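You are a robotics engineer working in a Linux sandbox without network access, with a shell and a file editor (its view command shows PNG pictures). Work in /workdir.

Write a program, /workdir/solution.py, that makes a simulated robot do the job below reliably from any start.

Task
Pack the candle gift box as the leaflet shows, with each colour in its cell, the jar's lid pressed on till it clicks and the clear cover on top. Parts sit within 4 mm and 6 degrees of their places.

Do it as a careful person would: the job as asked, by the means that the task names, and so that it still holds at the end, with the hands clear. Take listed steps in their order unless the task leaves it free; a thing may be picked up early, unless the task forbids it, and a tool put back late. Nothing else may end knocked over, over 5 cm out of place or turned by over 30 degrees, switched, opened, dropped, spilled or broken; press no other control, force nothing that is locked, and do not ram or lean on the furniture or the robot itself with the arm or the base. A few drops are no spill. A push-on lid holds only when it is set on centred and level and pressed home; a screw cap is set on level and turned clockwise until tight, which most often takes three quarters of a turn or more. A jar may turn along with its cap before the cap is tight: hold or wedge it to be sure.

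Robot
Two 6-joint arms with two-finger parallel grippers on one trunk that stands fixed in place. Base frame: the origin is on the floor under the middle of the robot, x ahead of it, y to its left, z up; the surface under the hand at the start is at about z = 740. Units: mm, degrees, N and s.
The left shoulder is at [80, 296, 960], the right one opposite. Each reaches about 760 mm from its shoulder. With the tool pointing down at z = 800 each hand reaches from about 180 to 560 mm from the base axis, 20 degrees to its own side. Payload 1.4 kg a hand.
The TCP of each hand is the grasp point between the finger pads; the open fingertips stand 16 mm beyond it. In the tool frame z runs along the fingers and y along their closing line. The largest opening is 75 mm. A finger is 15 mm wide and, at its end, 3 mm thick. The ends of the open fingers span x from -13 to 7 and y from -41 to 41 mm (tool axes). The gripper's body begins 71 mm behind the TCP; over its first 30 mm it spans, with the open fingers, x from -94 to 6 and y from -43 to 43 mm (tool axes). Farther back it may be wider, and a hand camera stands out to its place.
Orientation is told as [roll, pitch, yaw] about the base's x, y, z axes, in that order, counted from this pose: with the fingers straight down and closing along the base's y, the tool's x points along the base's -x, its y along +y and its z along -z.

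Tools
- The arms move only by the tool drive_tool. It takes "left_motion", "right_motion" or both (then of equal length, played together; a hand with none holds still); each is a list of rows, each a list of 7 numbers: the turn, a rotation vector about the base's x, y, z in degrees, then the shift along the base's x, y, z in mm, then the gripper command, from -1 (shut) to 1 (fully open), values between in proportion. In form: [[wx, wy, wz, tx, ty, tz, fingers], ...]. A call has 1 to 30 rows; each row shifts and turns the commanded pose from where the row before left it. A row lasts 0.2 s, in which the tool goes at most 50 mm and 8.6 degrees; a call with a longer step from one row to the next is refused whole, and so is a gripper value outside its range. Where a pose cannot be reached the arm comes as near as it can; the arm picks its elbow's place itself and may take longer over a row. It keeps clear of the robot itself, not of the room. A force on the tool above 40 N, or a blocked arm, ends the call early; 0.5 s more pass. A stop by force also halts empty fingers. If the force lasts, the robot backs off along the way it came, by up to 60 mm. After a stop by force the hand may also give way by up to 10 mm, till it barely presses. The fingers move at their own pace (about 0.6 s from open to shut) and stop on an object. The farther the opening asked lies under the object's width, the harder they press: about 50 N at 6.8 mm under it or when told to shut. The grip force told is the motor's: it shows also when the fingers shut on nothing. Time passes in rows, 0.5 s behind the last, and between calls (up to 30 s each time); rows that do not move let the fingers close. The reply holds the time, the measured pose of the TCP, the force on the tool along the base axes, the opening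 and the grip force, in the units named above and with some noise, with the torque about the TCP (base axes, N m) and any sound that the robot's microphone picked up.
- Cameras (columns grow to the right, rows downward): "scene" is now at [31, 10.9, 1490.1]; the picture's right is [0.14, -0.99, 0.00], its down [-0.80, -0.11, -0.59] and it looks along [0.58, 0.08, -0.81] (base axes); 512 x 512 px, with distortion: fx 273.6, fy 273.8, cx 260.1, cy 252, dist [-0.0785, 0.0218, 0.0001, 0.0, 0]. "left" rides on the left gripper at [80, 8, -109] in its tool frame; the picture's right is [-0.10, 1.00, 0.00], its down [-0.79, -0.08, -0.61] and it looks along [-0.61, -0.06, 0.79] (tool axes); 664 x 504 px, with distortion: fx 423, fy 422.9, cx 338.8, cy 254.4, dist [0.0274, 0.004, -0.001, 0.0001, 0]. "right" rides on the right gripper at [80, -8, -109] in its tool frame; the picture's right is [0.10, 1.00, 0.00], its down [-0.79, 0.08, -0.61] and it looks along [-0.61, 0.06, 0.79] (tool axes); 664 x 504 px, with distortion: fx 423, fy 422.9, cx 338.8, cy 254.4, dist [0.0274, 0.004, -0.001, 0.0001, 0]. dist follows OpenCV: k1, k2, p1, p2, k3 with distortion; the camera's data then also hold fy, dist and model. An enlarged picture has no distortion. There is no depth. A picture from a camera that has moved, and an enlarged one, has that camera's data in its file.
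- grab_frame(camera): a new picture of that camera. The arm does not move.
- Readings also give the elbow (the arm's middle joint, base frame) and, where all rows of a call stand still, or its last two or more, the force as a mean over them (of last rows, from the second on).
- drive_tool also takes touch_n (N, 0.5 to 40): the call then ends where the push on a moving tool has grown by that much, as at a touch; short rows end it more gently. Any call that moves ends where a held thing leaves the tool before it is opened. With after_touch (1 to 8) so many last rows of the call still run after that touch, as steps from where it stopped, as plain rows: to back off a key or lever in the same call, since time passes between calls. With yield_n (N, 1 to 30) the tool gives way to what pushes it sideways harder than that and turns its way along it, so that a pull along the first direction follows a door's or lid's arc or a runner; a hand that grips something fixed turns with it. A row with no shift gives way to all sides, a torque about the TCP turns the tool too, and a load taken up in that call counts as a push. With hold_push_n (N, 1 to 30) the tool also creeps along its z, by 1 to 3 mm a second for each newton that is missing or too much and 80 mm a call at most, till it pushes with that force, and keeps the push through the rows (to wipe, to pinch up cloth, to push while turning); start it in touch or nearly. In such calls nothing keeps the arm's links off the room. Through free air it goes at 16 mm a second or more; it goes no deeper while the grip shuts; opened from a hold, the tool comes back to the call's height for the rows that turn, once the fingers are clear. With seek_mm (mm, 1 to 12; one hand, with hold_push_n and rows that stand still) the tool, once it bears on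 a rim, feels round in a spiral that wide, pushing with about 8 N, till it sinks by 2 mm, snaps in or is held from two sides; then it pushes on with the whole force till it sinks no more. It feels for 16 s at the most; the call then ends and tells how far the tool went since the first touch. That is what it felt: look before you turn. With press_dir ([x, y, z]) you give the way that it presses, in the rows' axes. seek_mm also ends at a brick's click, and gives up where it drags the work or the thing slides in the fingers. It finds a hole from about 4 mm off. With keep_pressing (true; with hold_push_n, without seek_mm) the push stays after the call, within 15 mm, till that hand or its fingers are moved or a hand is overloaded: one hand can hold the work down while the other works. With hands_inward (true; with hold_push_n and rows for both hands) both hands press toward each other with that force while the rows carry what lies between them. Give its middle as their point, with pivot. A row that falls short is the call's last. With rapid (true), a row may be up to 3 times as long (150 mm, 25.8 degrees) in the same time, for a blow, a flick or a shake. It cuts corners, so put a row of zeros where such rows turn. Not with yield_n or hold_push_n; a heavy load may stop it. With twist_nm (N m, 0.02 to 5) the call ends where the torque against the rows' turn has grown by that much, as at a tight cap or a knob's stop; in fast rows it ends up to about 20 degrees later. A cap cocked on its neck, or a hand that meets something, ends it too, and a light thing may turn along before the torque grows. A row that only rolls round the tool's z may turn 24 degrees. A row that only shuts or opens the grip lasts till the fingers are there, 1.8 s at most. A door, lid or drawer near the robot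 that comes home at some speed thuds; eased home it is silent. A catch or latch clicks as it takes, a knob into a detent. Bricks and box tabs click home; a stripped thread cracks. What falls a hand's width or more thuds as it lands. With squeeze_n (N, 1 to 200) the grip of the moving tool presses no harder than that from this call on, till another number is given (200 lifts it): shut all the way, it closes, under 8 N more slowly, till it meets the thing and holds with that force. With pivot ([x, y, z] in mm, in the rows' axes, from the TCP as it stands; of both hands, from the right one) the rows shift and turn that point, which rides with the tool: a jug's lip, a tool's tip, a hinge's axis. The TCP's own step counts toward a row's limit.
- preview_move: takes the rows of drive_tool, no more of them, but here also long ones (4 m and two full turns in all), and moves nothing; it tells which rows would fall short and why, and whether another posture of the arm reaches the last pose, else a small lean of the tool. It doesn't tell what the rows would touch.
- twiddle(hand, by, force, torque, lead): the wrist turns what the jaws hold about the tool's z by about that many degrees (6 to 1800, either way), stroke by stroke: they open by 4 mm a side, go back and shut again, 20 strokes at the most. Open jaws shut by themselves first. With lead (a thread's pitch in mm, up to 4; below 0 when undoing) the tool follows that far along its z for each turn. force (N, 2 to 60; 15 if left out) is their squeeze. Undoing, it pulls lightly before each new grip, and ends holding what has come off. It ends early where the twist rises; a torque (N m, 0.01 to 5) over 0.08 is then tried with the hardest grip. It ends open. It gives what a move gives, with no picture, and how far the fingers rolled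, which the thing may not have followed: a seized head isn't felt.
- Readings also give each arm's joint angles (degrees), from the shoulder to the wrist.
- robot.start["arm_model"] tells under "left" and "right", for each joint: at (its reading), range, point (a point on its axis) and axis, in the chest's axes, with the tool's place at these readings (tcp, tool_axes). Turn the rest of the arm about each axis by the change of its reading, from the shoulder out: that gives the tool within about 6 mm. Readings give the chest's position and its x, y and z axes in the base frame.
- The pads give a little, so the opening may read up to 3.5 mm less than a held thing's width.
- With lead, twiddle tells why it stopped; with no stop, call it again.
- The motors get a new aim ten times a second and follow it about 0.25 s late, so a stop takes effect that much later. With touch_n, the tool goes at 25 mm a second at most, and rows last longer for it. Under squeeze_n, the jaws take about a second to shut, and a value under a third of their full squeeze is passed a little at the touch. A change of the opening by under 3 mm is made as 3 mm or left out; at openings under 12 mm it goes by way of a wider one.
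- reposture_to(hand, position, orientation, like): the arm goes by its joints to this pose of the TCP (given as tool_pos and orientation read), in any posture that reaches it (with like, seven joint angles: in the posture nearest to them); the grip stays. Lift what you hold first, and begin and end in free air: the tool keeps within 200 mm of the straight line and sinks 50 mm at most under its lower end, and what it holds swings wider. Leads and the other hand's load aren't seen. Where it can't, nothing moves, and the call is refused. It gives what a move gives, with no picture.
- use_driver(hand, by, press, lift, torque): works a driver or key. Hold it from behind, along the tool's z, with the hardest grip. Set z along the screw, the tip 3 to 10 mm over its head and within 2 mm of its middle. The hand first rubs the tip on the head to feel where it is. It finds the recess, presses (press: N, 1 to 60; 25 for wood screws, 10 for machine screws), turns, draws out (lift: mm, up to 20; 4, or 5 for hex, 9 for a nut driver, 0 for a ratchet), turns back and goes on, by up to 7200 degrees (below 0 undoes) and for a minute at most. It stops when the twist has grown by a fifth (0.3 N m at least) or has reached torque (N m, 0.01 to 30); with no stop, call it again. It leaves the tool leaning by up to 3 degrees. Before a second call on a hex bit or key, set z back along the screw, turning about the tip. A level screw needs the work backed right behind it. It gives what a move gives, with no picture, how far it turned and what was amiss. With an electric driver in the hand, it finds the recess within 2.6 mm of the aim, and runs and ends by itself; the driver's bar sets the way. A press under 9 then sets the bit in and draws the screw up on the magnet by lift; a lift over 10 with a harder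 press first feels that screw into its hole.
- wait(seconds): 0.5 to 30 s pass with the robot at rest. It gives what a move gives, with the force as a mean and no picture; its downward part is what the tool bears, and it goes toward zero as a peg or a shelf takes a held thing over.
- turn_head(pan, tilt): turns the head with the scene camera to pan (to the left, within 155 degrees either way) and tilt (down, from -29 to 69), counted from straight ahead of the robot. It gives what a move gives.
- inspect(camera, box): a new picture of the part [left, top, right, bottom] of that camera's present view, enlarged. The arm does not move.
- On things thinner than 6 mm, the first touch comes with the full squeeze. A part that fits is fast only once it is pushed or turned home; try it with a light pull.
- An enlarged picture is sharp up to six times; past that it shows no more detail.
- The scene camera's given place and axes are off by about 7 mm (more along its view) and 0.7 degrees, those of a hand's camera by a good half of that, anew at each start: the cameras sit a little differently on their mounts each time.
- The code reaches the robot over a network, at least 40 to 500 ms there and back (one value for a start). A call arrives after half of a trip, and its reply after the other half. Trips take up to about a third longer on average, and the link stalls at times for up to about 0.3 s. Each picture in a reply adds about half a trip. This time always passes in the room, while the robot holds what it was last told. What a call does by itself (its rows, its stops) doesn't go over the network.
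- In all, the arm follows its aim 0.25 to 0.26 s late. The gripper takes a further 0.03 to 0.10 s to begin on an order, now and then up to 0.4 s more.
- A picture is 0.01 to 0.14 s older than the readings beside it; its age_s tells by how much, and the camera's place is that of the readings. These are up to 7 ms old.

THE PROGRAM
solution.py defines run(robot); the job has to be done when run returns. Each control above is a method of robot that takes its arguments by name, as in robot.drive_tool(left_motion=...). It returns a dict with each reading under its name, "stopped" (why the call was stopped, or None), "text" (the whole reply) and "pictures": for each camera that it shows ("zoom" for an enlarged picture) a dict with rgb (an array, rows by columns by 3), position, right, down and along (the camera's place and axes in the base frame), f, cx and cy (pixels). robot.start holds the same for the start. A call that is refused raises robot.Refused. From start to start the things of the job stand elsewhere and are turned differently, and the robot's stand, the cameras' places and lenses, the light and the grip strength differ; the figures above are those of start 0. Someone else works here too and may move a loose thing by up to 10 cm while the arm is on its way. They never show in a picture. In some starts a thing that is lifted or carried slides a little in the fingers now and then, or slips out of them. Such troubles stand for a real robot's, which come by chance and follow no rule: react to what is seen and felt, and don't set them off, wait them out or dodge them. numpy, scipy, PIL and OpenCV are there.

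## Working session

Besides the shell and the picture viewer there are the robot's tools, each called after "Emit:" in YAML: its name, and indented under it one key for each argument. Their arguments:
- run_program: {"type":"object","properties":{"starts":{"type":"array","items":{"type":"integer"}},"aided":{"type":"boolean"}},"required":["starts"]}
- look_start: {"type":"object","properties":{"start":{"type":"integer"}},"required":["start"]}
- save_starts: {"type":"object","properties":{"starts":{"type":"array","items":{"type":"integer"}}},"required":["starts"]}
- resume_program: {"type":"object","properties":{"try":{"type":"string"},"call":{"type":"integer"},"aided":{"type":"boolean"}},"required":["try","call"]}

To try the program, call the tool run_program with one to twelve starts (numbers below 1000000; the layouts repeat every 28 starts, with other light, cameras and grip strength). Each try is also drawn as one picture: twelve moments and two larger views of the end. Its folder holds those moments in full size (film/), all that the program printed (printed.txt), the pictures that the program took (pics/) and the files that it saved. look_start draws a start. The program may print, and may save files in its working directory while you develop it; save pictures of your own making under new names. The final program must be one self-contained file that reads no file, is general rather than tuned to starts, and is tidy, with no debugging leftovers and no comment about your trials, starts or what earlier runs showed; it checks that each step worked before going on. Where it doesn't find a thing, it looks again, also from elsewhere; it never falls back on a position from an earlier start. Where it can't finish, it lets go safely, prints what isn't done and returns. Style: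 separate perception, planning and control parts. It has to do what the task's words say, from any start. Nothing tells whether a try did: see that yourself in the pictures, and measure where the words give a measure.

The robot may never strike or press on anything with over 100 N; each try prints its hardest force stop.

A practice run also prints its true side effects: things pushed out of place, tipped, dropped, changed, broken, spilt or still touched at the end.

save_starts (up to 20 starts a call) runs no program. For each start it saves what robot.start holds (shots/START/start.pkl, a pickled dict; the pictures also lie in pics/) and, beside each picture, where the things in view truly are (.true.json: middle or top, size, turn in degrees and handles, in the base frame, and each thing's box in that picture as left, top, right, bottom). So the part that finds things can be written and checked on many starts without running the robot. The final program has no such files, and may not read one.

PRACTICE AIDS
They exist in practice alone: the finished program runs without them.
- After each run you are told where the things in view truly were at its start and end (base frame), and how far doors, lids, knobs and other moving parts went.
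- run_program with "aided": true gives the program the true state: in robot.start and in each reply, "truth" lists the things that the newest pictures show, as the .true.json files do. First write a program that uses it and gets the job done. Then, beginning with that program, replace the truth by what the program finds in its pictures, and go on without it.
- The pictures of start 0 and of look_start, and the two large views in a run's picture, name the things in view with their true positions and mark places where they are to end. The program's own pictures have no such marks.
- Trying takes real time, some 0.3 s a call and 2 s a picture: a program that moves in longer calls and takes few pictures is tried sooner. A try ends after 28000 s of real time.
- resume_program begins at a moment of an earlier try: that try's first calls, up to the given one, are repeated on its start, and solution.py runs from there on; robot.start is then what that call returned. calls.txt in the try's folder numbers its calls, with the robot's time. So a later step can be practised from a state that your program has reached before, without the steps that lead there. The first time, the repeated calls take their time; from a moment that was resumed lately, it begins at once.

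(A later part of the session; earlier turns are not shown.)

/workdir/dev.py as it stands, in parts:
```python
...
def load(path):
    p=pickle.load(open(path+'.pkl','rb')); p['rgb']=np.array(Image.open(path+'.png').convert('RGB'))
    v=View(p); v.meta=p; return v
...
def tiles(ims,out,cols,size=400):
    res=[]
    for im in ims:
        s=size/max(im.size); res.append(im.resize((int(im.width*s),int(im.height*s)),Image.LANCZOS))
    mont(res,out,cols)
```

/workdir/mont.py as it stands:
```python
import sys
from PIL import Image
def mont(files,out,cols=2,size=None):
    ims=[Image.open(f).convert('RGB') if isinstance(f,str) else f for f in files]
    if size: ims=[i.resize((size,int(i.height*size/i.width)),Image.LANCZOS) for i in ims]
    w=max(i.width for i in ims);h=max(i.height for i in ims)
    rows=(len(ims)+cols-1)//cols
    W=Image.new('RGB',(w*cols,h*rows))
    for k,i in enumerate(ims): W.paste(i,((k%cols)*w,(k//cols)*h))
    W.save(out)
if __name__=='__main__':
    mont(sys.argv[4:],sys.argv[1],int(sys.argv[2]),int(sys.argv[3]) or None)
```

```bash
cd /workdir; tail -n +20 runs/013_start0/log.txt | cut -c1-190
```

```text
   travel left lack -12.0 29
   learn v009 True blur 51.8 score 586 share 0.69 surprise 2.1 [ -0.44  -0.83   3.43 -14.37  -1.64   0.38]
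   mounted True [ -0.4   -0.15  -0.07  -0.84   1.07   2.76 -13.78   1.66   0.32   0.11  -0.16  -0.08  -1.34  -1.13  -1.65]
   travel left lack -12.0 24
   learn v010 True blur 7.0 score 367 share 0.74 surprise 1.6 [-0.2   0.   -0.21 -0.42 -0.67  0.09]
   mounted True [ -0.57  -0.35   0.13  -0.77   0.89   2.49 -13.67   0.07   0.28   0.09  -0.21  -0.1   -1.26  -1.2   -1.59]
   travel left lack -12.0 44
   learn v011 True blur 6.0 score 768 share 0.72 surprise 2.2 [ 0.06 -0.12 -0.03 -0.66 -0.01 -1.67]
   mounted True [ -0.26   0.03   0.15  -1.17   1.08   2.84 -13.83   2.14   1.9    0.14  -0.28  -0.04  -1.16  -1.01  -1.53]
   travel left lack -12.0 32
   travel right lack -12.0 31
   learn v012 True blur 53.5 score 567 share 0.60 surprise 2.0 [-3.89  3.27  0.69  2.75 -7.39  4.25]
   mounted True [ 0.26  0.4   0.25  4.27  0.89 -0.78 12.57  1.86  1.3  -0.12 -0.04  0.03  1.02 -0.43  2.19]
   travel right lack -12.0 21
   learn v013 True blur 6.9 score 709 share 0.52 surprise 2.7 [ 0.34  0.09  0.19  0.07  0.2  -1.76]
   mounted True [-0.    0.51  0.15  4.4   0.57 -1.17 11.85  3.07  0.72 -0.07 -0.17  0.11  1.26 -0.19  2.3 ]
   travel right lack -12.0 44
   learn v014 True blur 6.0 score 566 share 0.65 surprise 4.0 [ 0.04 -0.07  0.04  0.29 -0.78 -2.1 ]
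   mounted True [ 0.3   0.29  0.54  4.14  0.7  -0.8  13.81  1.76  0.28 -0.12 -0.15  0.03  1.18 -0.44  2.33]
   travel right lack -12.0 35
LEG 42 short divider left cost 12 [476.22 248.33 766.01] -> [508.49  18.16 754.  ] [ 0.42  0.01 -0.91]
   travel left lack -4.4 26
   learn v015 True blur 7.0 score 440 share 0.68 surprise 3.4 [-0.27 -0.1   0.08  1.13 -1.74  0.62]
   sight v015 short divider score 113 share 0.82 surprise 0.7 [-0.41  0.01  0.02 -0.   -0.05 -0.02]
   learn v016 True blur 5.4 score 319 share 0.55 surprise 2.1 [-0.08 -0.01 -0.13  0.4  -0.88  0.35]
   sight v016 short divider score 81 share 0.48 surprise 0.1 [ 0.07  0.02  0.   -0.14  0.03 -0.01]
   at grip [-0.01 -0.11 -0.05 -0.23 -0.25 -0.09]
   gripped 2.0 [-0.   -0.11 -0.04 -0.23  0.14 -0.09]
   rise [ 0.23  1.42  0.16 -5.22  1.1  42.07]
   travel left lack -1.0 42
   learn v017 True blur 6.9 score 188 share 0.76 surprise 2.7 [-0.01 -0.11  0.11  1.04 -0.05 -1.97]
   load v017 v018 score 196 share 0.84 surprise 2.2 [ 0.11 -0.05  0.2  -0.9   0.1   0.42  0.    0.02 -0.01 -0.39 -0.19  0.01]
   line up 46 off 2.1 True [-0.16  0.47 -0.16 -0.69  0.23 -3.08]
   line up 39 off 0.3 True [-0.09  0.22 -0.14 -0.44 -0.53 -0.95]
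   learn v019 True blur 3.1 score 168 share 0.69 surprise 0.3 [ 0.02  0.02  0.02 -0.05  0.35  0.09]
   load v019 v020 score 193 share 0.83 surprise 0.5 [-0.02 -0.01  0.07 -0.1  -0.01 -0.11  0.   -0.    0.   -0.33 -0.01  0.05]
   line up 39 off 2.3 False [-0.19 -0.37  0.02  3.06 -0.6   4.66]
   lower 32 [ 0.05  0.1   0.01  0.72  0.86 -0.31] [ 2.4 -1.3  0.7]
   lower 24 [ 0.01 -0.09 -0.01  0.3   0.27 -0.84] [-3.6  1.3  0.3]
   learn v021 True blur 3.8 score 153 share 0.65 surprise 0.7 [ 0.01 -0.02  0.03  0.22  0.34 -0.43]
   load v021 v022 score 185 share 0.80 surprise 0.3 [ 0.01  0.01 -0.   -0.01 -0.01 -0.09  0.    0.    0.02 -0.28  0.01  0.05]
   ends [ 85.86   0.15  24.43 -86.14  -0.01  24.48]
   lower 12 [-0.01 -0.04 -0.07 -0.04 -0.25 -0.4 ] [-0.1 -0.7  1.5]
   lower -1.5 [-0.09 -0.27 -0.04  0.17 -0.07 -2.07] [1.9 0.3 3.4]
   rise [ 0.93  1.64 -0.09 -4.96  1.6  20.81]
   travel left lack -9.2 44
   box share 0.77 [ 0.03  0.03 -0.05]
SURVEY 15 box [477.52  17.89] 0.45
      short divider [31.53  0.07  5.28] tilt 0.3 yaw -90.0 share 0.78
LEG 132 short divider left cost 4 [476.34 215.37 765.86] -> [446.52  17.64 754.  ] [ 0.17  0.01 -0.99]
   travel left lack -4.4 32
   learn v026 True blur 5.4 score 386 share 0.66 surprise 2.3 [-0.16 -0.15  0.24  0.26  0.03  0.58]
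   sight v026 short divider score 115 share 0.78 surprise 2.1 [-0.72  0.   -0.12  0.02 -0.16 -0.16]
   learn v027 True blur 4.5 score 255 share 0.54 surprise 1.4 [-0.13 -0.03 -0.04  0.17 -0.55 -0.15]
   sight v027 short divider score 76 share 0.47 surprise 0.1 [0.03 0.   0.11 0.1  0.08 0.15]
   at grip [-0.07 -0.19 -0.09 -0.03  0.61 -0.64]
   gripped 2.0 [-0.18 -0.18 -0.11 -0.12  0.1  -0.44]
   rise [ 0.33  1.72 -0.01 -4.43  0.89 39.31]
   travel left lack -1.0 39
   learn v028 True blur 5.4 score 263 share 0.73 surprise 1.8 [ 0.08 -0.05  0.08  0.42  0.37 -1.12]
   load v028 v029 score 162 share 0.90 surprise 1.3 [-0.02 -0.17  0.24 -0.18  0.05 -0.24 -0.   -0.01 -0.01 -0.34 -0.02  0.1 ]
   line up 46 off 0.7 True [-0.11 -0.02 -0.06 -0.04 -1.35  1.35]
   line up 39 off 0.6 True [ 0.28  0.08  0.02 -0.62  1.02 -1.87]
   learn v030 True blur 2.0 score 260 share 0.72 surprise 1.3 [ 0.02 -0.03  0.04  0.15  0.27 -0.07]
   load v030 v031 score 163 share 0.92 surprise 0.2 [-0.03 -0.02  0.05  0.18 -0.01 -0.01  0.   -0.02  0.01 -0.2   0.03  0.02]
   line up 39 off 2.4 True [ 0.08  0.05  0.03 -0.16 -0.1  -0.89]
   lower 32 [-0.21 -0.23 -0.09  0.44 -0.54  2.31] [-2.2  0.9 -0.1]
   lower 24 [ 0.03  0.05 -0.14 -0.73 -0.37 -1.7 ] [ 1.3 -1.1  1.1]
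   learn v032 True blur 3.2 score 254 share 0.74 surprise 0.2 [-0.01  0.02 -0.04 -0.1  -0.15 -0.14]
   load v032 v033 score 160 share 0.87 surprise 0.4 [ 0.04 -0.03  0.03  0.08 -0.02 -0.13  0.   -0.    0.02 -0.26  0.02  0.05]
   ends [ 85.72   0.51  25.83 -86.28   0.3   25.61]
   lower 12 [-0.03 -0.28 -0.    0.74  0.06  1.91] [ 3.  -2.   1.1]
   lower -1.5 [ 0.06 -0.14  0.06  0.59  0.85 -2.42] [-4.4  3.1  1.7]
   rise [ 0.91  1.24  0.07 -3.04  2.59 23.8 ]
   travel left lack -8.2 41
   box share 0.79 [0.01 0.14 0.25]
SURVEY 15 box [477.66  18.13] 0.46
      short divider [-30.51  -0.4    5.36] tilt 0.4 yaw -90.0 share 0.79
LEG 192 long divider left cost 7 [476.75 182.34 765.82] -> [477.89 -10.86 754.  ] [ 0.3   0.01 -0.95]
   travel left lack -4.4 30
   learn v037 True blur 5.3 score 385 share 0.70 surprise 2.4 [-0.08 -0.03  0.17 -0.34  0.24  0.78]
   sight v037 long divider score 100 share 0.63 surprise 0.2 [-0.2   0.01 -0.13  0.16 -0.04  0.13]
   learn v038 True blur 4.5 score 271 share 0.59 surprise 1.3 [ 0.   -0.08 -0.06  0.12  0.51  0.04]
   sight v038 long divider score 95 share 0.53 surprise 0.1 [ 0.05 -0.    0.03  0.13  0.07  0.26]
   at grip [ 0.13  0.09 -0.05  0.04 -0.05 -0.06]
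   gripped 2.0 [ 0.13  0.1  -0.06 -0.14 -0.34 -0.06]
   rise [ 0.27  1.6   0.23 -5.09  1.1  37.15]
   travel left lack 1.5 52
   learn v039 True blur 5.6 score 421 share 0.67 surprise 3.7 [ 0.25  0.13 -0.22 -0.64 -0.01 -1.9 ]
   load v039 v040 score 62 share 0.74 surprise 0.4 [ 0.01 -2.54  0.1  -0.11  0.07  1.04  0.   -0.   -0.    0.    0.    0.  ]
   line up 46 off 3.4 True [ 1.09  1.79  0.59  0.65 -0.65 -3.39]
   line up 39 off 1.5 True [-0.17 -0.27 -0.02  0.9  -0.92 -0.2 ]
   learn v041 True blur 5.0 score 431 share 0.67 surprise 1.0 [ 0.18  0.02 -0.02 -0.22  0.25 -0.64]
   load v041 v042 score 62 share 0.70 surprise 0.1 [ 0.02  0.01  0.02 -0.14  0.02 -0.02 -0.01  0.    0.    0.02 -0.06  0.01]
   line up 39 off 3.2 False [ 0.02 -0.16 -0.03  2.97 -2.46  1.43]
   lower 32 [-0.04  0.34  0.02 -0.22 -0.7  -5.85] [-3.8  2.4  0.3]
   lower 24 [ 0.32  0.39 -0.08 -1.56  0.63 -5.56] [-2.7  1.3  0.2]
   learn v043 True blur 4.5 score 410 share 0.67 surprise 0.8 [ 0.1  -0.05 -0.06 -0.04  0.09 -0.21]
   load v043 v044 score 60 share 0.74 surprise 0.0 [-0.01 -0.01  0.05 -0.09 -0.01 -0.04  0.01 -0.   -0.01  0.01  0.02  0.  ]
   ends [ 93.66  -0.43  30.18 -90.33  -0.31  28.78]
   rise [ 0.28  0.39 -0.01 -2.82  1.83 12.05]
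   line up 39 off 1.6 True [ 0.28  0.02 -0.07  0.62  0.29  1.03]
   learn v045 True blur 3.3 score 409 share 0.65 surprise 1.5 [ 0.05 -0.01  0.02  0.28  0.14 -0.77]
   load v045 v046 score 65 share 0.74 surprise 0.0 [-0.01  0.02  0.02  0.07 -0.02 -0.03  0.   -0.   -0.01 -0.01  0.   -0.01]
   line up 39 off 1.2 False [ 0.25  0.46 -0.   -0.72  0.19 -3.58]
   lower 32 [-0.01 -0.27  0.13  1.03  0.34  1.64] [-4.5  3.7 -0.9]
   lower 24 [ 0.07 -0.22  0.05  1.16  0.62 -6.01] [ 3.  -2.3  3.1]
   learn v047 True blur 3.9 score 413 share 0.67 surprise 1.2 [ 0.08  0.01  0.07  0.36  0.5  -0.15]
   load v047 v048 score 62 share 0.77 surprise 0.0 [ 0.03  0.05  0.04 -0.11 -0.   -0.05 -0.01  0.   -0.01  0.02  0.02  0.01]
   ends [ 91.06   0.16  29.49 -92.93   0.24  30.4 ]
   rise [-0.08 -0.04  0.    0.32  0.05 11.06]
   line up 39 off 0.4 True [-0.08 -0.05 -0.22  0.35 -0.76  1.48]
   learn v049 True blur 3.5 score 419 share 0.66 surprise 0.3 [-0.03 -0.08  0.03  0.24 -0.07  0.03]
   load v049 v050 score 62 share 0.71 surprise 0.0 [ 0.02  0.04 -0.01  0.17 -0.01 -0.01 -0.01 -0.   -0.   -0.03 -0.02 -0.02]
   line up 39 off 1.4 True [-0.11 -0.12  0.03  0.2  -0.04  1.3 ]
   lower 32 [ 0.1   0.08 -0.02 -1.01  0.2  -1.69] [ 2.  -2.   0.4]
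   lower 24 [ 0.24  0.39  0.01 -1.9   1.18 -1.71] [-6.   4.7 -0.4]
   learn v051 True blur 3.8 score 395 share 0.66 surprise 2.0 [-0.06 -0.17  0.01  0.77  0.18  0.46]
   load v051 v052 score 61 share 0.79 surprise 0.5 [ 0.02  1.08  0.1  -1.52  0.05 -0.71  0.   -0.   -0.03  0.01  0.19  0.  ]
   ends [ 95.54  -1.07  26.73 -88.45  -0.64  28.42]
   lower 12 [-0.09 -0.14 -0.07 -0.72  0.18  1.34] [ 3.7 -2.8 -0.4]
   lower -1.5 [ 0.13  0.08 -0.12 -1.59 -0.04 -4.2 ] [-3.3  3.5  1.8]
   rise [-0.2  -0.23  0.04  0.96 -0.41 38.51]
   travel left lack -11.8 43
   box share 0.81 [-0.2  -1.38 -0.02]
SURVEY 15 box [476.28  18.11] 0.26
      long divider [  1.16 131.04  -0.67] tilt 0.5 yaw 0.3 share 0.86
      jar [ -77.87 -209.43    0.03] tilt 0.2 yaw -0.5 share 0.83
      orange tulip [  26.78 -242.81    0.01] tilt 0.0 yaw 39.6 share 0.69
      orange tulip [-138.26  -47.99   -0.11] tilt 1.6 yaw -3.5 share 0.60
      green tulip [-111.64 -367.09   -0.01] tilt 0.1 yaw 10.9 share 0.60
      blue tulip [  36.69 -149.99   -0.01] tilt 0.1 yaw 29.9 share 0.69
      blue tulip [-170.06 -294.5    -0.  ] tilt 0.0 yaw 57.7 share 0.72
      pink tulip [  53.24 -369.54   -0.01] tilt 0.1 yaw 10.4 share 0.82
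      pink tulip [-154.28 -187.57   -0.  ] tilt 0.0 yaw 26.1 share 0.74
      lid [ -42.39 -375.15    0.04] tilt 0.0 yaw -0.5 share 0.85
      short divider [31.84  0.55  3.98] tilt 0.4 yaw -90.0 share 0.77
      short divider [-30.57   0.36   4.4 ] tilt 0.4 yaw -89.9 share 0.78
      long divider [  0.22 -28.56   3.61] tilt 0.5 yaw 0.4 share 0.92
LEG 303 long divider left cost 4 [476.99 149.12 765.33] -> [476.15  47.11 754.  ] [ 0.17  0.   -0.99]
   travel left lack -4.4 35
   learn v056 True blur 5.1 score 355 share 0.64 surprise 1.7 [-0.03 -0.12  0.19  0.29 -0.39 -0.36]
   sight v056 long divider score 107 share 0.66 surprise 0.4 [-0.32  0.01 -0.08  0.17 -0.11  0.08]
   learn v057 True blur 4.3 score 221 share 0.53 surprise 1.7 [ 0.06 -0.01  0.02  0.23  0.58  0.63]
   sight v057 long divider score 92 share 0.53 surprise 0.3 [ 0.02 -0.02 -0.    0.42 -0.    0.42]
   at grip [-0.12  0.12 -0.03 -0.71 -0.04 -1.04]
   gripped 2.0 [-0.09  0.15 -0.1  -0.88 -0.36 -1.12]
   rise [ 0.1   0.23 -0.03  0.96 -0.18 47.42]
   travel left lack -1.0 18
   learn v058 True blur 5.2 score 461 share 0.60 surprise 2.1 [ 0.04  0.04 -0.17 -0.45 -0.63 -0.97]
   load v058 v059 score 102 share 0.82 surprise 1.1 [ 0.07 -0.09  0.25  0.34  0.03  0.14 -0.01 -0.   -0.05 -0.06 -0.18 -0.04]
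   line up 46 off 2.1 True [-0.1   0.08  0.51 -0.74 -0.17  1.2 ]
   line up 39 off 0.9 True [ 0.2   0.26 -0.15 -1.1   1.42 -3.41]
   learn v060 True blur 2.5 score 453 share 0.59 surprise 9.6 [ 0.12 -0.08  0.15  0.65  0.76 -0.34]
   load v060 v061 score 100 share 0.84 surprise 0.1 [ 0.02 -0.04  0.06 -0.08 -0.   -0.01 -0.01 -0.   -0.01  0.01 -0.1   0.  ]
   line up 39 off 4.7 True [-0.08 -0.14  0.01 -0.06  0.42  0.92]
   lower 32 [-0.11 -0.23  0.09  1.74 -0.28 -1.38] [ 7.7 -4.4  2.7]
   lower 24 [ 0.01 -0.34  0.01  1.62 -0.53 -8.48] [ 5.9 -3.6  5. ]
   learn v062 True blur 3.6 score 435 share 0.58 surprise 0.2 [ 0.    0.    0.05  0.18  0.13 -0.04]
   load v062 v063 score 93 share 0.81 surprise 0.3 [ 0.08 -0.04  0.06  0.29  0.    0.06 -0.02 -0.   -0.01 -0.05 -0.1  -0.03]
   ends [ 90.25   0.61  31.83 -93.75   0.75  32.78]
   rise [-0.32 -0.19 -0.05  1.79 -1.7  10.84]
   line up 39 off 0.9 True [ 0.36  0.11 -0.21 -0.72  1.6  -2.01]
   learn v064 True blur 3.2 score 453 share 0.59 surprise 1.8 [ 0.04 -0.    0.12  0.32  0.27 -0.5 ]
   load v064 v065 score 103 share 0.87 surprise 0.2 [ 0.01 -0.04  0.02 -0.26 -0.02 -0.04 -0.01 -0.   -0.01  0.04 -0.14  0.01]
   line up 39 off 3.1 True [-0.13 -0.25  0.04  0.24 -0.29  1.33]
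   lower 32 [-0.21 -0.38 -0.05  2.47 -1.38 -0.81] [ 4.2 -2.5  1.4]
   lower 24 [-0.02 -0.44  0.37  2.7  -0.33 -8.13] [-1.   1.5  2.7]
   learn v066 True blur 3.3 score 436 share 0.59 surprise 0.9 [ 0.05 -0.02  0.02  0.29  0.38 -0.06]
   load v066 v067 score 95 share 0.83 surprise 0.2 [ 0.05 -0.01  0.01  0.26 -0.    0.07 -0.02 -0.   -0.   -0.04 -0.14 -0.03]
   ends [ 89.46   0.25  31.3  -94.53   1.41  32.62]
   rise [-0.33 -0.36 -0.07  2.46 -1.47 10.16]
   line up 39 off 0.5 True [ 0.03  0.12 -0.02 -0.13  0.55 -1.89]
   learn v068 True blur 3.0 score 451 share 0.59 surprise 1.0 [ 0.01 -0.02  0.06  0.29  0.14 -0.41]
   load v068 v069 score 95 share 0.81 surprise 0.1 [ 0.01  0.01  0.   -0.2  -0.01 -0.04 -0.01 -0.   -0.    0.03 -0.09  0.01]
   line up 39 off 1.6 False [-0.36 -0.52  0.01  1.32 -0.68 -0.43]
   lower 32 [ 0.08  0.14  0.01 -0.48  1.12 -0.49] [-0.5  1.  -1.8]
   lower 24 [-0.12 -0.16 -0.11  1.29 -1.79  2.13] [ 0.9 -0.5 -0.3]
   learn v070 True blur 4.3 score 348 share 0.50 surprise 5.9 [-0.01 -0.19 -0.17  0.78  0.04 -0.99]
   load v070 v071 score 81 share 0.76 surprise 0.3 [-0.03 -0.15 -0.04  0.43  0.02  0.1   0.   -0.    0.01 -0.07 -0.08 -0.04]
   ends [ 91.85   1.57  21.29 -92.15   1.57  20.7 ]
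   lower 12 [ 0.15  0.34 -0.05 -1.14 -0.28 -2.56] [-2.5  2.  -0.6]
   lower -1.5 [ 0.1   0.24 -0.09 -0.7  -0.37 -0.89] [-5.6  1.9 -0.9]
   rise [-0.41 -0.59 -0.06  1.38 -1.53 40.06]
   travel left lack -11.9 41
   box share 0.81 [ 0.22 -1.5   0.35]
SURVEY 15 box [474.78  18.46] 0.47
      cover [-67.24 421.53  -0.  ] tilt 0.0 yaw 81.8 share 0.85
      orange tulip [-136.91  -48.03   -0.28] tilt 1.6 yaw -4.1 share 0.57
      green tulip [-138.    163.59   -0.03] tilt 0.1 yaw 11.3 share 0.65
      blue tulip [  37.59 -150.51   -0.01] tilt 0.1 yaw 29.6 share 0.69
      long divider [  1.6  -28.86   3.68] tilt 0.7 yaw 0.3 share 0.93
      long divider [-0.44 30.72  8.9 ] tilt 4.7 yaw 0.2 share 0.94
LEG 396 long divider left cost 5 [475.12  48.26 774.85] -> [474.54  47.46 754.  ] [ 0.17 -0.15 -0.97]
   travel left lack -2.9 39
   learn v075 True blur 5.2 score 389 share 0.45 surprise 2.2 [ 0.01  0.06  0.08  0.48  0.98 -0.25]
   sight v075 long divider score 116 share 0.74 surprise 6.0 [-0.1  -0.36 -1.78 -0.02  1.94 -0.23]
   learn v076 True blur 4.7 score 316 share 0.49 surprise 3.5 [ 0.02 -0.07 -0.12  0.39 -0.32 -1.31]
   sight v076 long divider score 63 share 0.48 surprise 8.2 [-0.05 -0.21 -0.78  1.28  1.89 -1.16]
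   at grip [ 0.32 -0.17  0.07  0.47  1.43 -1.03]
   gripped 7.4 [ 1.15 -0.78 -3.13  2.3   4.56 -2.49]
   rise [-0.09 -0.2  -0.05  0.04 -0.43 34.65]
TROUBLE the long divider was not caught
   travel left lack -8.9 38
   box share 0.12 [-0.18 -8.52  0.46]
   box share 0.12 [ 0.05  2.08 -0.37]
```

View /workdir/runs/013_start0/film.png

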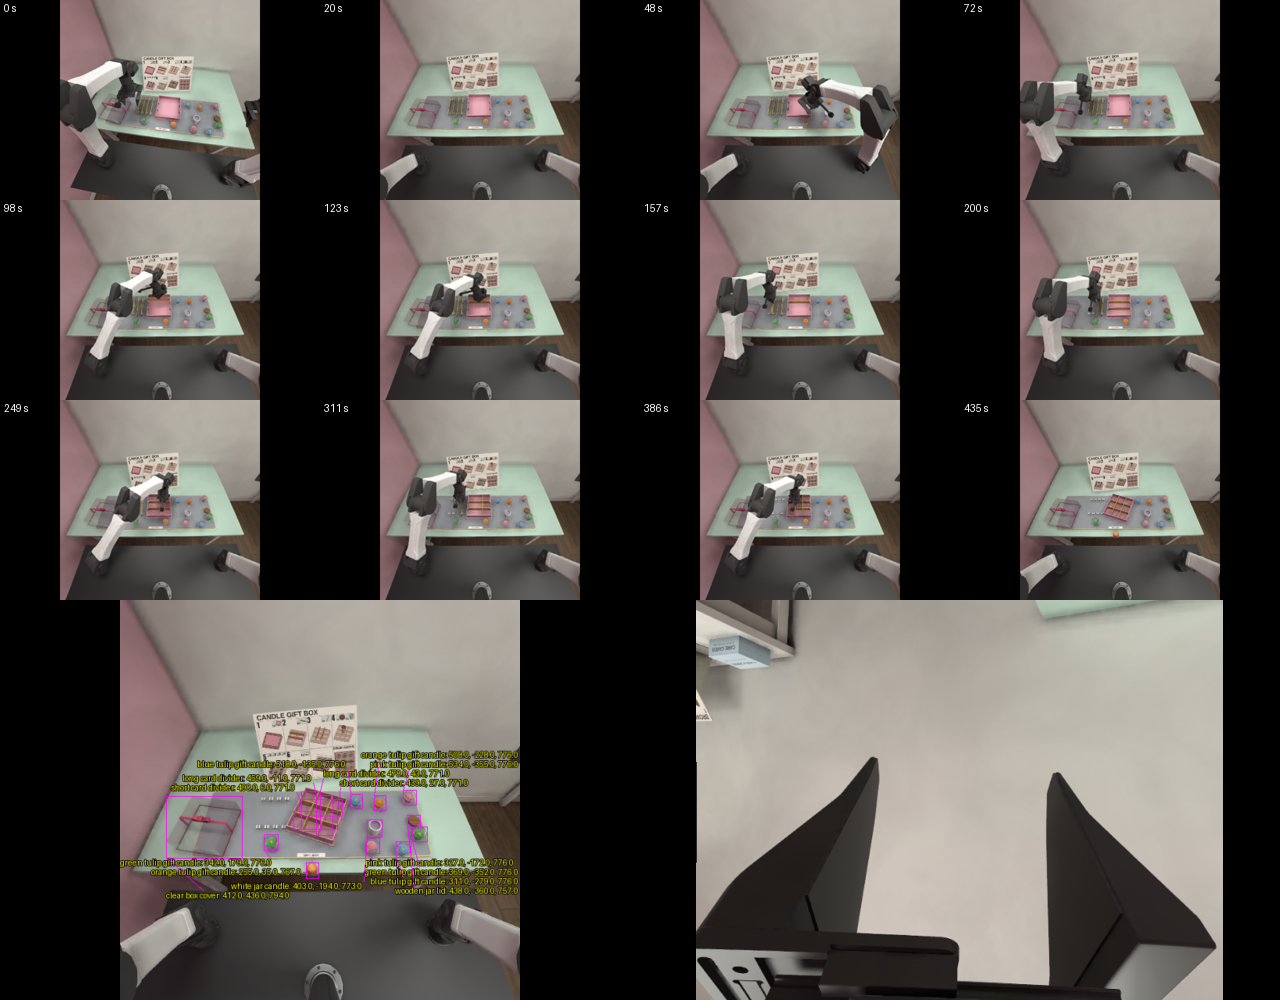

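```bash
cd /workdir; python3 - <<'E'
import sys; sys.path.insert(0,'/workdir')
from dev import *
fs=sorted(glob.glob('runs/013_start0/v0*.pkl'))
for n in (53,72,75,76,77):
    v=load(fs[n][:-4]); print(fs[n][16:],[(t['name'][:5],t['centre'],t['yaw'],t['tilt']) for t in v.meta['truth'] if 'long' in t['name'] or 'pink gift' in t['name']])
tiles([Image.open(fs[n][:-4]+'.png') for n in (40,59,72,75,76,77)],'/tmp/m1.png',3,500)
E
```

```text
v053_sz_survey.pkl [('long ', [481.0, -13.0, 771.0], 0.0, 180), ('long ', [483.0, 146.0, 766.0], 0.0, 180)]
v072_sz_survey.pkl [('long ', [480.0, -13.0, 771.0], 0.0, 180), ('long ', [481.0, 45.0, 771.0], 0.0, 180)]
v075_l_long_pick.pkl [('long ', [480.0, -13.0, 771.0], 0.0, 180), ('long ', [481.0, 45.0, 771.0], 0.0, 180), ('shall', [480.0, 16.0, 768.0], -90.0, 0)]
v076_l_long_pick.pkl [('long ', [480.0, -13.0, 771.0], 0.0, 180), ('long ', [481.0, 45.0, 771.0], 0.0, 178), ('shall', [480.0, 16.0, 768.0], -90.0, 0)]
v077_sz_survey.pkl [('long ', [459.0, -11.0, 771.0], -20.0, 180), ('long ', [478.0, 43.0, 771.0], -20.0, 177)]
```

View /tmp/m1.png

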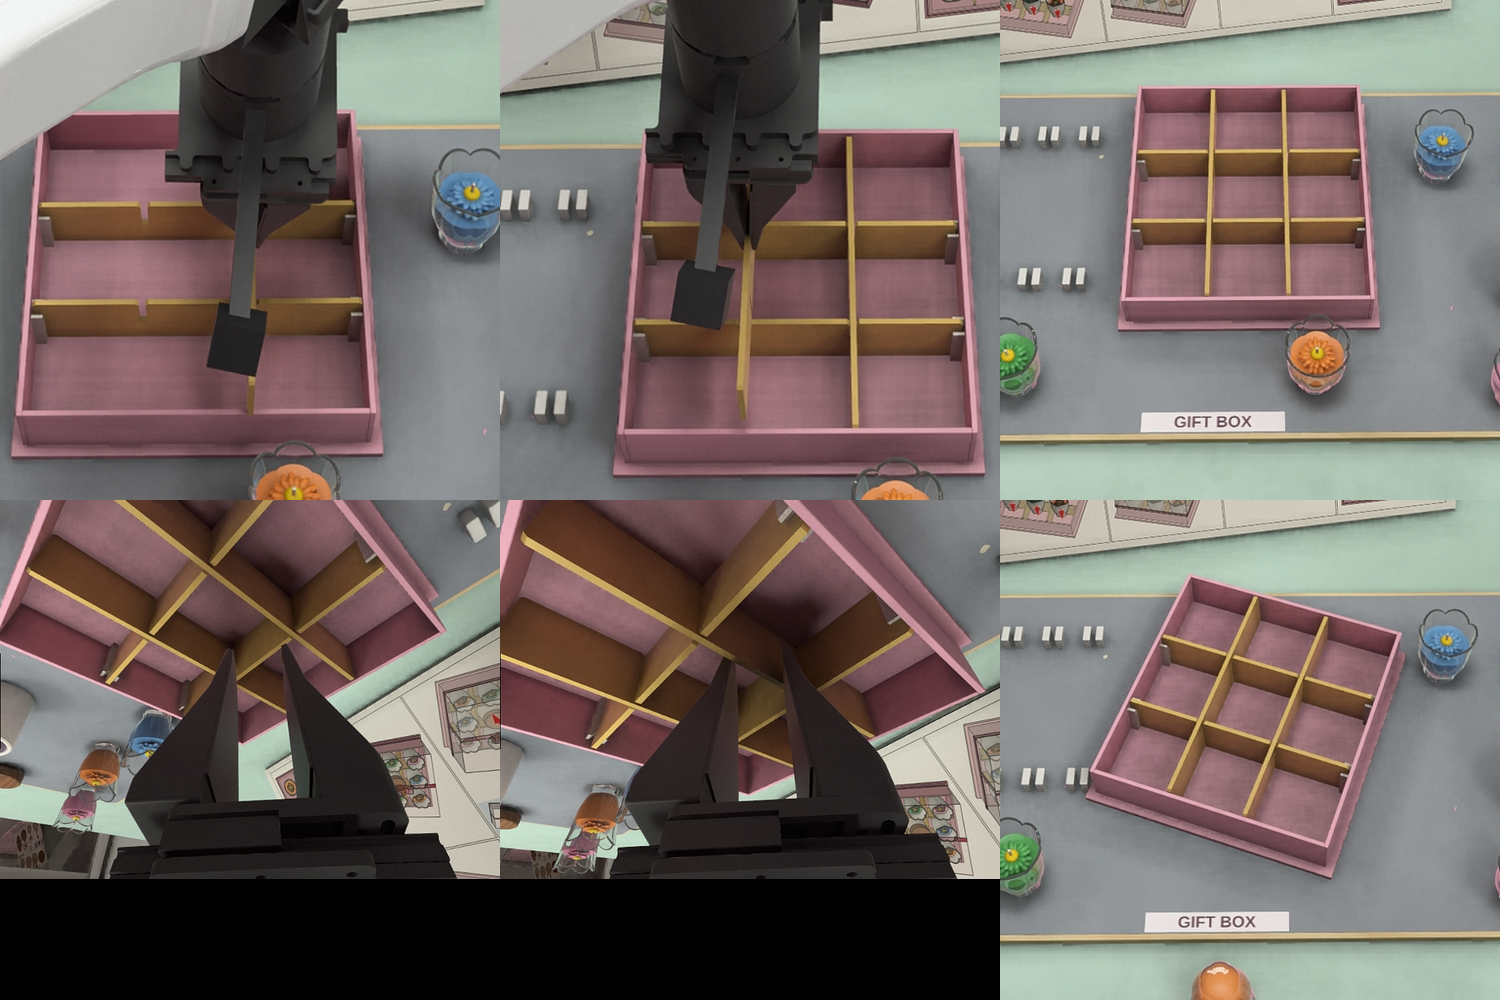

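```bash
cd /workdir; python3 - <<'E'
import sys; sys.path.insert(0,'/workdir')
from dev import *
P=pickle.load(open('runs/013_start0/plays.pkl','rb'))
for i,p in enumerate(P):
    if p['hand']=='left' and p['n'] in (17,19,21,41,43,45,47) and len(p['aims'])>3:
        want=p['aims'][-1]-p['lead'][:,0]-p['q0']
        print(i,p['n'],len(p['aims']),'want',want,'got',p['q']-p['q0'],'push',(p['aims'][-2]-p['q0'])[1:3],'lead',p['lead'][1:3].ravel())
E
```

```text
16 17 4 want [-0.16  0.    0.    0.37  0.    0.28] got [ 0.01 -0.   -0.01  0.14  0.13  0.1 ] push [ 0.29 -0.36] lead [ 0.29  0.93 -0.36  0.63]
17 17 4 want [-0.17  0.    0.    0.24 -0.12  0.18] got [-0.04 -0.    0.    0.1  -0.1   0.23] push [ 0.29 -0.36] lead [ 0.29  0.93 -0.36  0.63]
18 17 4 want [-0.12  0.    0.    0.15  0.    0.  ] got [-0.16  0.01  0.01  0.09 -0.03 -0.04] push [ 0.29 -0.36] lead [ 0.29  0.93 -0.36  0.63]
19 17 7 want [ 0.03 -0.01 -0.01  0.05  0.03  0.04] got [ 0.05  0.01 -0.01  0.    0.01  0.04] push [ 0.28 -0.37] lead [ 0.29  0.93 -0.36  0.63]
20 17 9 want [ 0.   -5.96 -3.78  9.75  0.    0.  ] got [ 0.01 -5.17 -3.4   9.98  0.02  0.14] push [-6.6  -4.78] lead [ 0.29  0.93 -0.36  0.63]
21 17 21 want [ 20.78  33.79 -62.88  39.53 -25.02 -66.4 ] got [ 20.74  32.12 -62.02  39.29 -24.31 -66.06] push [ 33.15 -62.61] lead [ 0.29  0.93 -0.36  0.63]
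22 19 5 want [ 0.06  0.94  0.    0.   -0.6   0.  ] got [ 0.16  0.48  0.22 -0.12 -0.27  0.11] push [ 2.33 -0.49] lead [ 0.83  0.56 -0.49  0.56]
23 19 5 want [-0.14  0.65  1.02 -1.26 -0.42 -0.22] got [-0.14  0.33  1.46 -1.57 -0.21 -0.12] push [2.26 1.09] lead [ 0.96  0.65 -0.49  0.56]
24 21 4 want [ 0.03  0.16  0.   -0.11 -0.23  0.  ] got [ 0.01 -0.02  0.01 -0.41  0.04  0.06] push [ 1.88 -0.55] lead [ 1.03  0.7  -0.55  0.52]
25 21 4 want [ 0.02  0.17  0.    0.29 -0.27  0.  ] got [ 0.06  0.19 -0.02  0.56 -0.05 -0.04] push [ 1.95 -0.55] lead [ 1.06  0.72 -0.55  0.52]
26 21 4 want [-0.04  0.    0.   -0.27 -0.23  0.  ] got [-0.08  0.09 -0.27 -0.07 -0.04  0.03] push [ 1.06 -0.55] lead [ 1.06  0.72 -0.55  0.52]
27 21 4 want [ 0.04  0.    0.    0.04 -0.16  0.  ] got [ 0.07  0.04  0.42 -0.15 -0.18 -0.04] push [ 1.06 -0.55] lead [ 1.06  0.72 -0.55  0.52]
28 21 4 want [-0.04 -0.2   0.   -0.15  0.    0.  ] got [-0.01 -0.06  0.32 -0.37 -0.04  0.03] push [ 0.14 -0.55] lead [ 1.06  0.72 -0.55  0.52]
29 21 4 want [-0.03 -0.29  0.    0.    0.    0.  ] got [-0.01  0.06 -0.09  0.22  0.01  0.  ] push [-0.03 -0.55] lead [ 1.01  0.75 -0.55  0.52]
30 21 4 want [-0.02 -0.31  0.   -0.18  0.    0.  ] got [ 0.02  0.01 -0.02 -0.16 -0.01 -0.  ] push [-0.19 -0.55] lead [ 0.93  0.81 -0.55  0.52]
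31 21 4 want [-0.04 -0.31  0.    0.    0.    0.  ] got [ 0.06 -0.1   0.56 -0.14  0.04  0.02] push [-0.3  -0.55] lead [ 0.86  0.85 -0.55  0.52]
32 21 4 want [-0.1   0.49 -0.36 -0.51 -0.01 -0.08] got [ 0.02  0.15  0.24 -0.93  0.02  0.03] push [ 2.19 -1.43] lead [ 0.82  0.88 -0.55  0.52]
33 21 5 want [-0.12  0.63  0.65 -1.13 -0.03 -0.12] got [-0.1   0.68  0.38 -0.85 -0.07 -0.07] push [2.33 0.62] lead [ 0.82  0.88 -0.55  0.52]
69 41 5 want [-0.67 -1.55  0.    0.56 -1.14  0.  ] got [-0.65 -0.28 -0.09  0.45 -1.22 -0.04] push [-2.32 -0.27] lead [ 0.19  0.96 -0.27  0.67]
70 41 5 want [-0.08 -1.2   0.    0.16  0.    0.  ] got [-0.08 -0.41  0.48 -0.   -0.04  0.02] push [-2.47 -0.27] lead [-0.09  1.17 -0.27  0.67]
71 41 5 want [ 0.   -1.03  0.   -0.19  0.    0.  ] got [ 0.01 -0.41  0.68 -0.57 -0.   -0.03] push [-2.57 -0.27] lead [-0.25  1.28 -0.27  0.67]
72 41 5 want [ 0.   -0.95  0.   -0.13  0.    0.  ] got [-0.01 -0.52  0.1  -0.17  0.03 -0.  ] push [-2.67 -0.27] lead [-0.37  1.36 -0.27  0.67]
73 41 4 want [ 0.   -0.47  0.    0.    0.    0.  ] got [ 0.08 -1.17  0.56 -0.13  0.02  0.05] push [-2.32 -0.27] lead [-0.45  1.4  -0.27  0.67]
74 41 9 want [-0.05  5.07 -7.63  4.74 -0.06  0.57] got [ 0.05  4.61 -7.92  5.24  0.02  0.52] push [ 6.08 -8.57] lead [-0.32  1.33 -0.27  0.67]
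75 41 4 want [-0.07  0.68  0.   -0.28  0.    0.  ] got [ 0.04  0.05  0.01 -0.54  0.    0.07] push [ 1.93 -0.18] lead [-0.19  1.44 -0.18  0.6 ]
76 41 4 want [-0.11  0.62  0.    0.25  0.    0.  ] got [-0.14  0.62 -0.04  0.55 -0.08 -0.08] push [ 2.12 -0.18] lead [-0.04  1.54 -0.18  0.6 ]
77 43 4 want [ 0.03  0.    0.   -0.34 -0.06  0.  ] got [ 0.04 -0.03  0.04 -0.2  -0.21  0.  ] push [-0.04 -0.18] lead [-0.04  1.54 -0.18  0.6 ]
78 43 4 want [ 0.    0.    0.   -0.16  0.16  0.  ] got [-0.01 -0.04  0.64 -0.6   0.01 -0.01] push [-0.04 -0.18] lead [-0.04  1.54 -0.18  0.6 ]
79 43 4 want [ 0.   -0.3   0.    0.    0.15  0.  ] got [ 0.08 -0.07  0.1  -0.05  0.13  0.06] push [-1.89 -0.18] lead [-0.04  1.54 -0.18  0.6 ]
80 43 4 want [-0.07 -0.28  0.    0.    0.    0.  ] got [ 0.04 -0.01 -0.02  0.01  0.   -0.03] push [-1.97 -0.18] lead [-0.11  1.59 -0.18  0.6 ]
81 43 4 want [-0.11 -0.25  0.    0.    0.    0.  ] got [-0.12 -0.05  0.08  0.09 -0.1  -0.02] push [-2.05 -0.18] lead [-0.17  1.63 -0.18  0.6 ]
82 43 4 want [ 0.   -0.25  0.   -0.15  0.12  0.  ] got [-0.07 -0.08  0.33 -0.22  0.01  0.03] push [-2.12 -0.18] lead [-0.21  1.65 -0.18  0.6 ]
83 43 4 want [ 0.08 -0.33  0.   -0.17  0.12  0.  ] got [ 0.07 -0.27  0.97 -0.79  0.04 -0.03] push [-2.25 -0.18] lead [-0.25  1.67 -0.18  0.6 ]
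84 43 4 want [ 0.   -0.53  0.   -0.07  0.09  0.  ] got [-0.05 -1.16  1.5  -0.45 -0.01  0.02] push [-2.47 -0.18] lead [-0.26  1.68 -0.18  0.6 ]
85 43 5 want [ 0.07  1.59 -1.8   0.09  0.11  0.01] got [ 0.08  0.82 -1.58  0.41  0.35 -0.05] push [ 3.06 -2.58] lead [-0.14  1.61 -0.18  0.6 ]
86 43 8 want [-0.01  0.98  1.22 -1.94 -0.22  0.06] got [-0.07  0.46  1.03 -1.72 -0.23  0.09] push [2.45 1.64] lead [-0.14  1.61 -0.18  0.6 ]
87 45 4 want [ 0.   -0.2  -2.61  2.81  0.    0.  ] got [ 0.02 -0.81 -1.18  2.49  0.01 -0.01] push [-1.95 -3.39] lead [-0.14  1.61 -0.18  0.6 ]
88 45 4 want [ 0.03  0.91 -1.2   0.29 -0.08  0.1 ] got [ 0.07  0.43  0.01 -0.05 -0.2   0.13] push [ 2.39 -1.98] lead [-0.14  1.61 -0.18  0.6 ]
89 45 4 want [ 0.  -0.   0.  -0.6  0.   0. ] got [-0.06 -0.07  0.11 -0.6  -0.07  0.05] push [ 0.01 -0.5 ] lead [ 0.01  1.74 -0.5   0.82]
90 47 4 want [ 0.03 -0.19  0.    0.05  0.15  0.  ] got [-0.04 -0.05  0.05  0.43  0.2  -0.07] push [-1.91 -0.5 ] lead [ 0.01  1.74 -0.5   0.82]
91 47 4 want [ 0.07 -0.16  0.   -0.41 -0.04  0.  ] got [ 0.06 -0.55  0.98 -0.82  0.    0.01] push [-1.94 -0.5 ] lead [-0.02  1.76 -0.5   0.82]
92 47 4 want [ 0.    0.    0.   -0.35  0.    0.  ] got [-0.05  0.    0.03 -0.    0.    0.05] push [ 0.06 -0.5 ] lead [ 0.06  1.71 -0.5   0.82]
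93 47 4 want [ 0.06  0.    0.   -0.39  0.   -0.08] got [ 0.13  0.06 -0.11  0.05  0.05 -0.15] push [ 0.06 -0.5 ] lead [ 0.06  1.71 -0.5   0.82]
94 47 4 want [-0.07  0.    0.   -0.36 -0.07  0.  ] got [-0.03  0.02 -0.04  0.03  0.    0.05] push [ 0.06 -0.5 ] lead [ 0.06  1.71 -0.5   0.82]
95 47 4 want [-0.04  0.    0.   -0.36 -0.08  0.  ] got [-0.14  0.09 -0.33 -0.2  -0.09 -0.08] push [ 0.06 -0.5 ] lead [ 0.06  1.71 -0.5   0.82]
96 47 4 want [0.1  0.   0.   0.13 0.   0.09] got [ 0.03  0.   -0.32  0.27  0.07  0.02] push [ 0.06 -0.5 ] lead [ 0.06  1.71 -0.5   0.82]
97 47 4 want [ 0.06  0.    0.    0.19 -0.06  0.  ] got [ 0.07 -0.01 -0.52  0.58  0.03  0.07] push [ 0.06 -0.5 ] lead [ 0.06  1.71 -0.5   0.82]
98 47 8 want [ 0.    1.01  0.39 -0.89 -0.07  0.01] got [ 0.03  1.26  0.28 -0.81 -0.24 -0.05] push [2.78 0.72] lead [ 0.06  1.71 -0.5   0.82]
99 47 5 want [-0.03 -0.03  1.52 -1.71  0.17  0.06] got [ 0.02 -0.13  0.35 -0.28 -0.    0.1 ] push [0.03 1.85] lead [ 0.06  1.71 -0.5   0.82]
```

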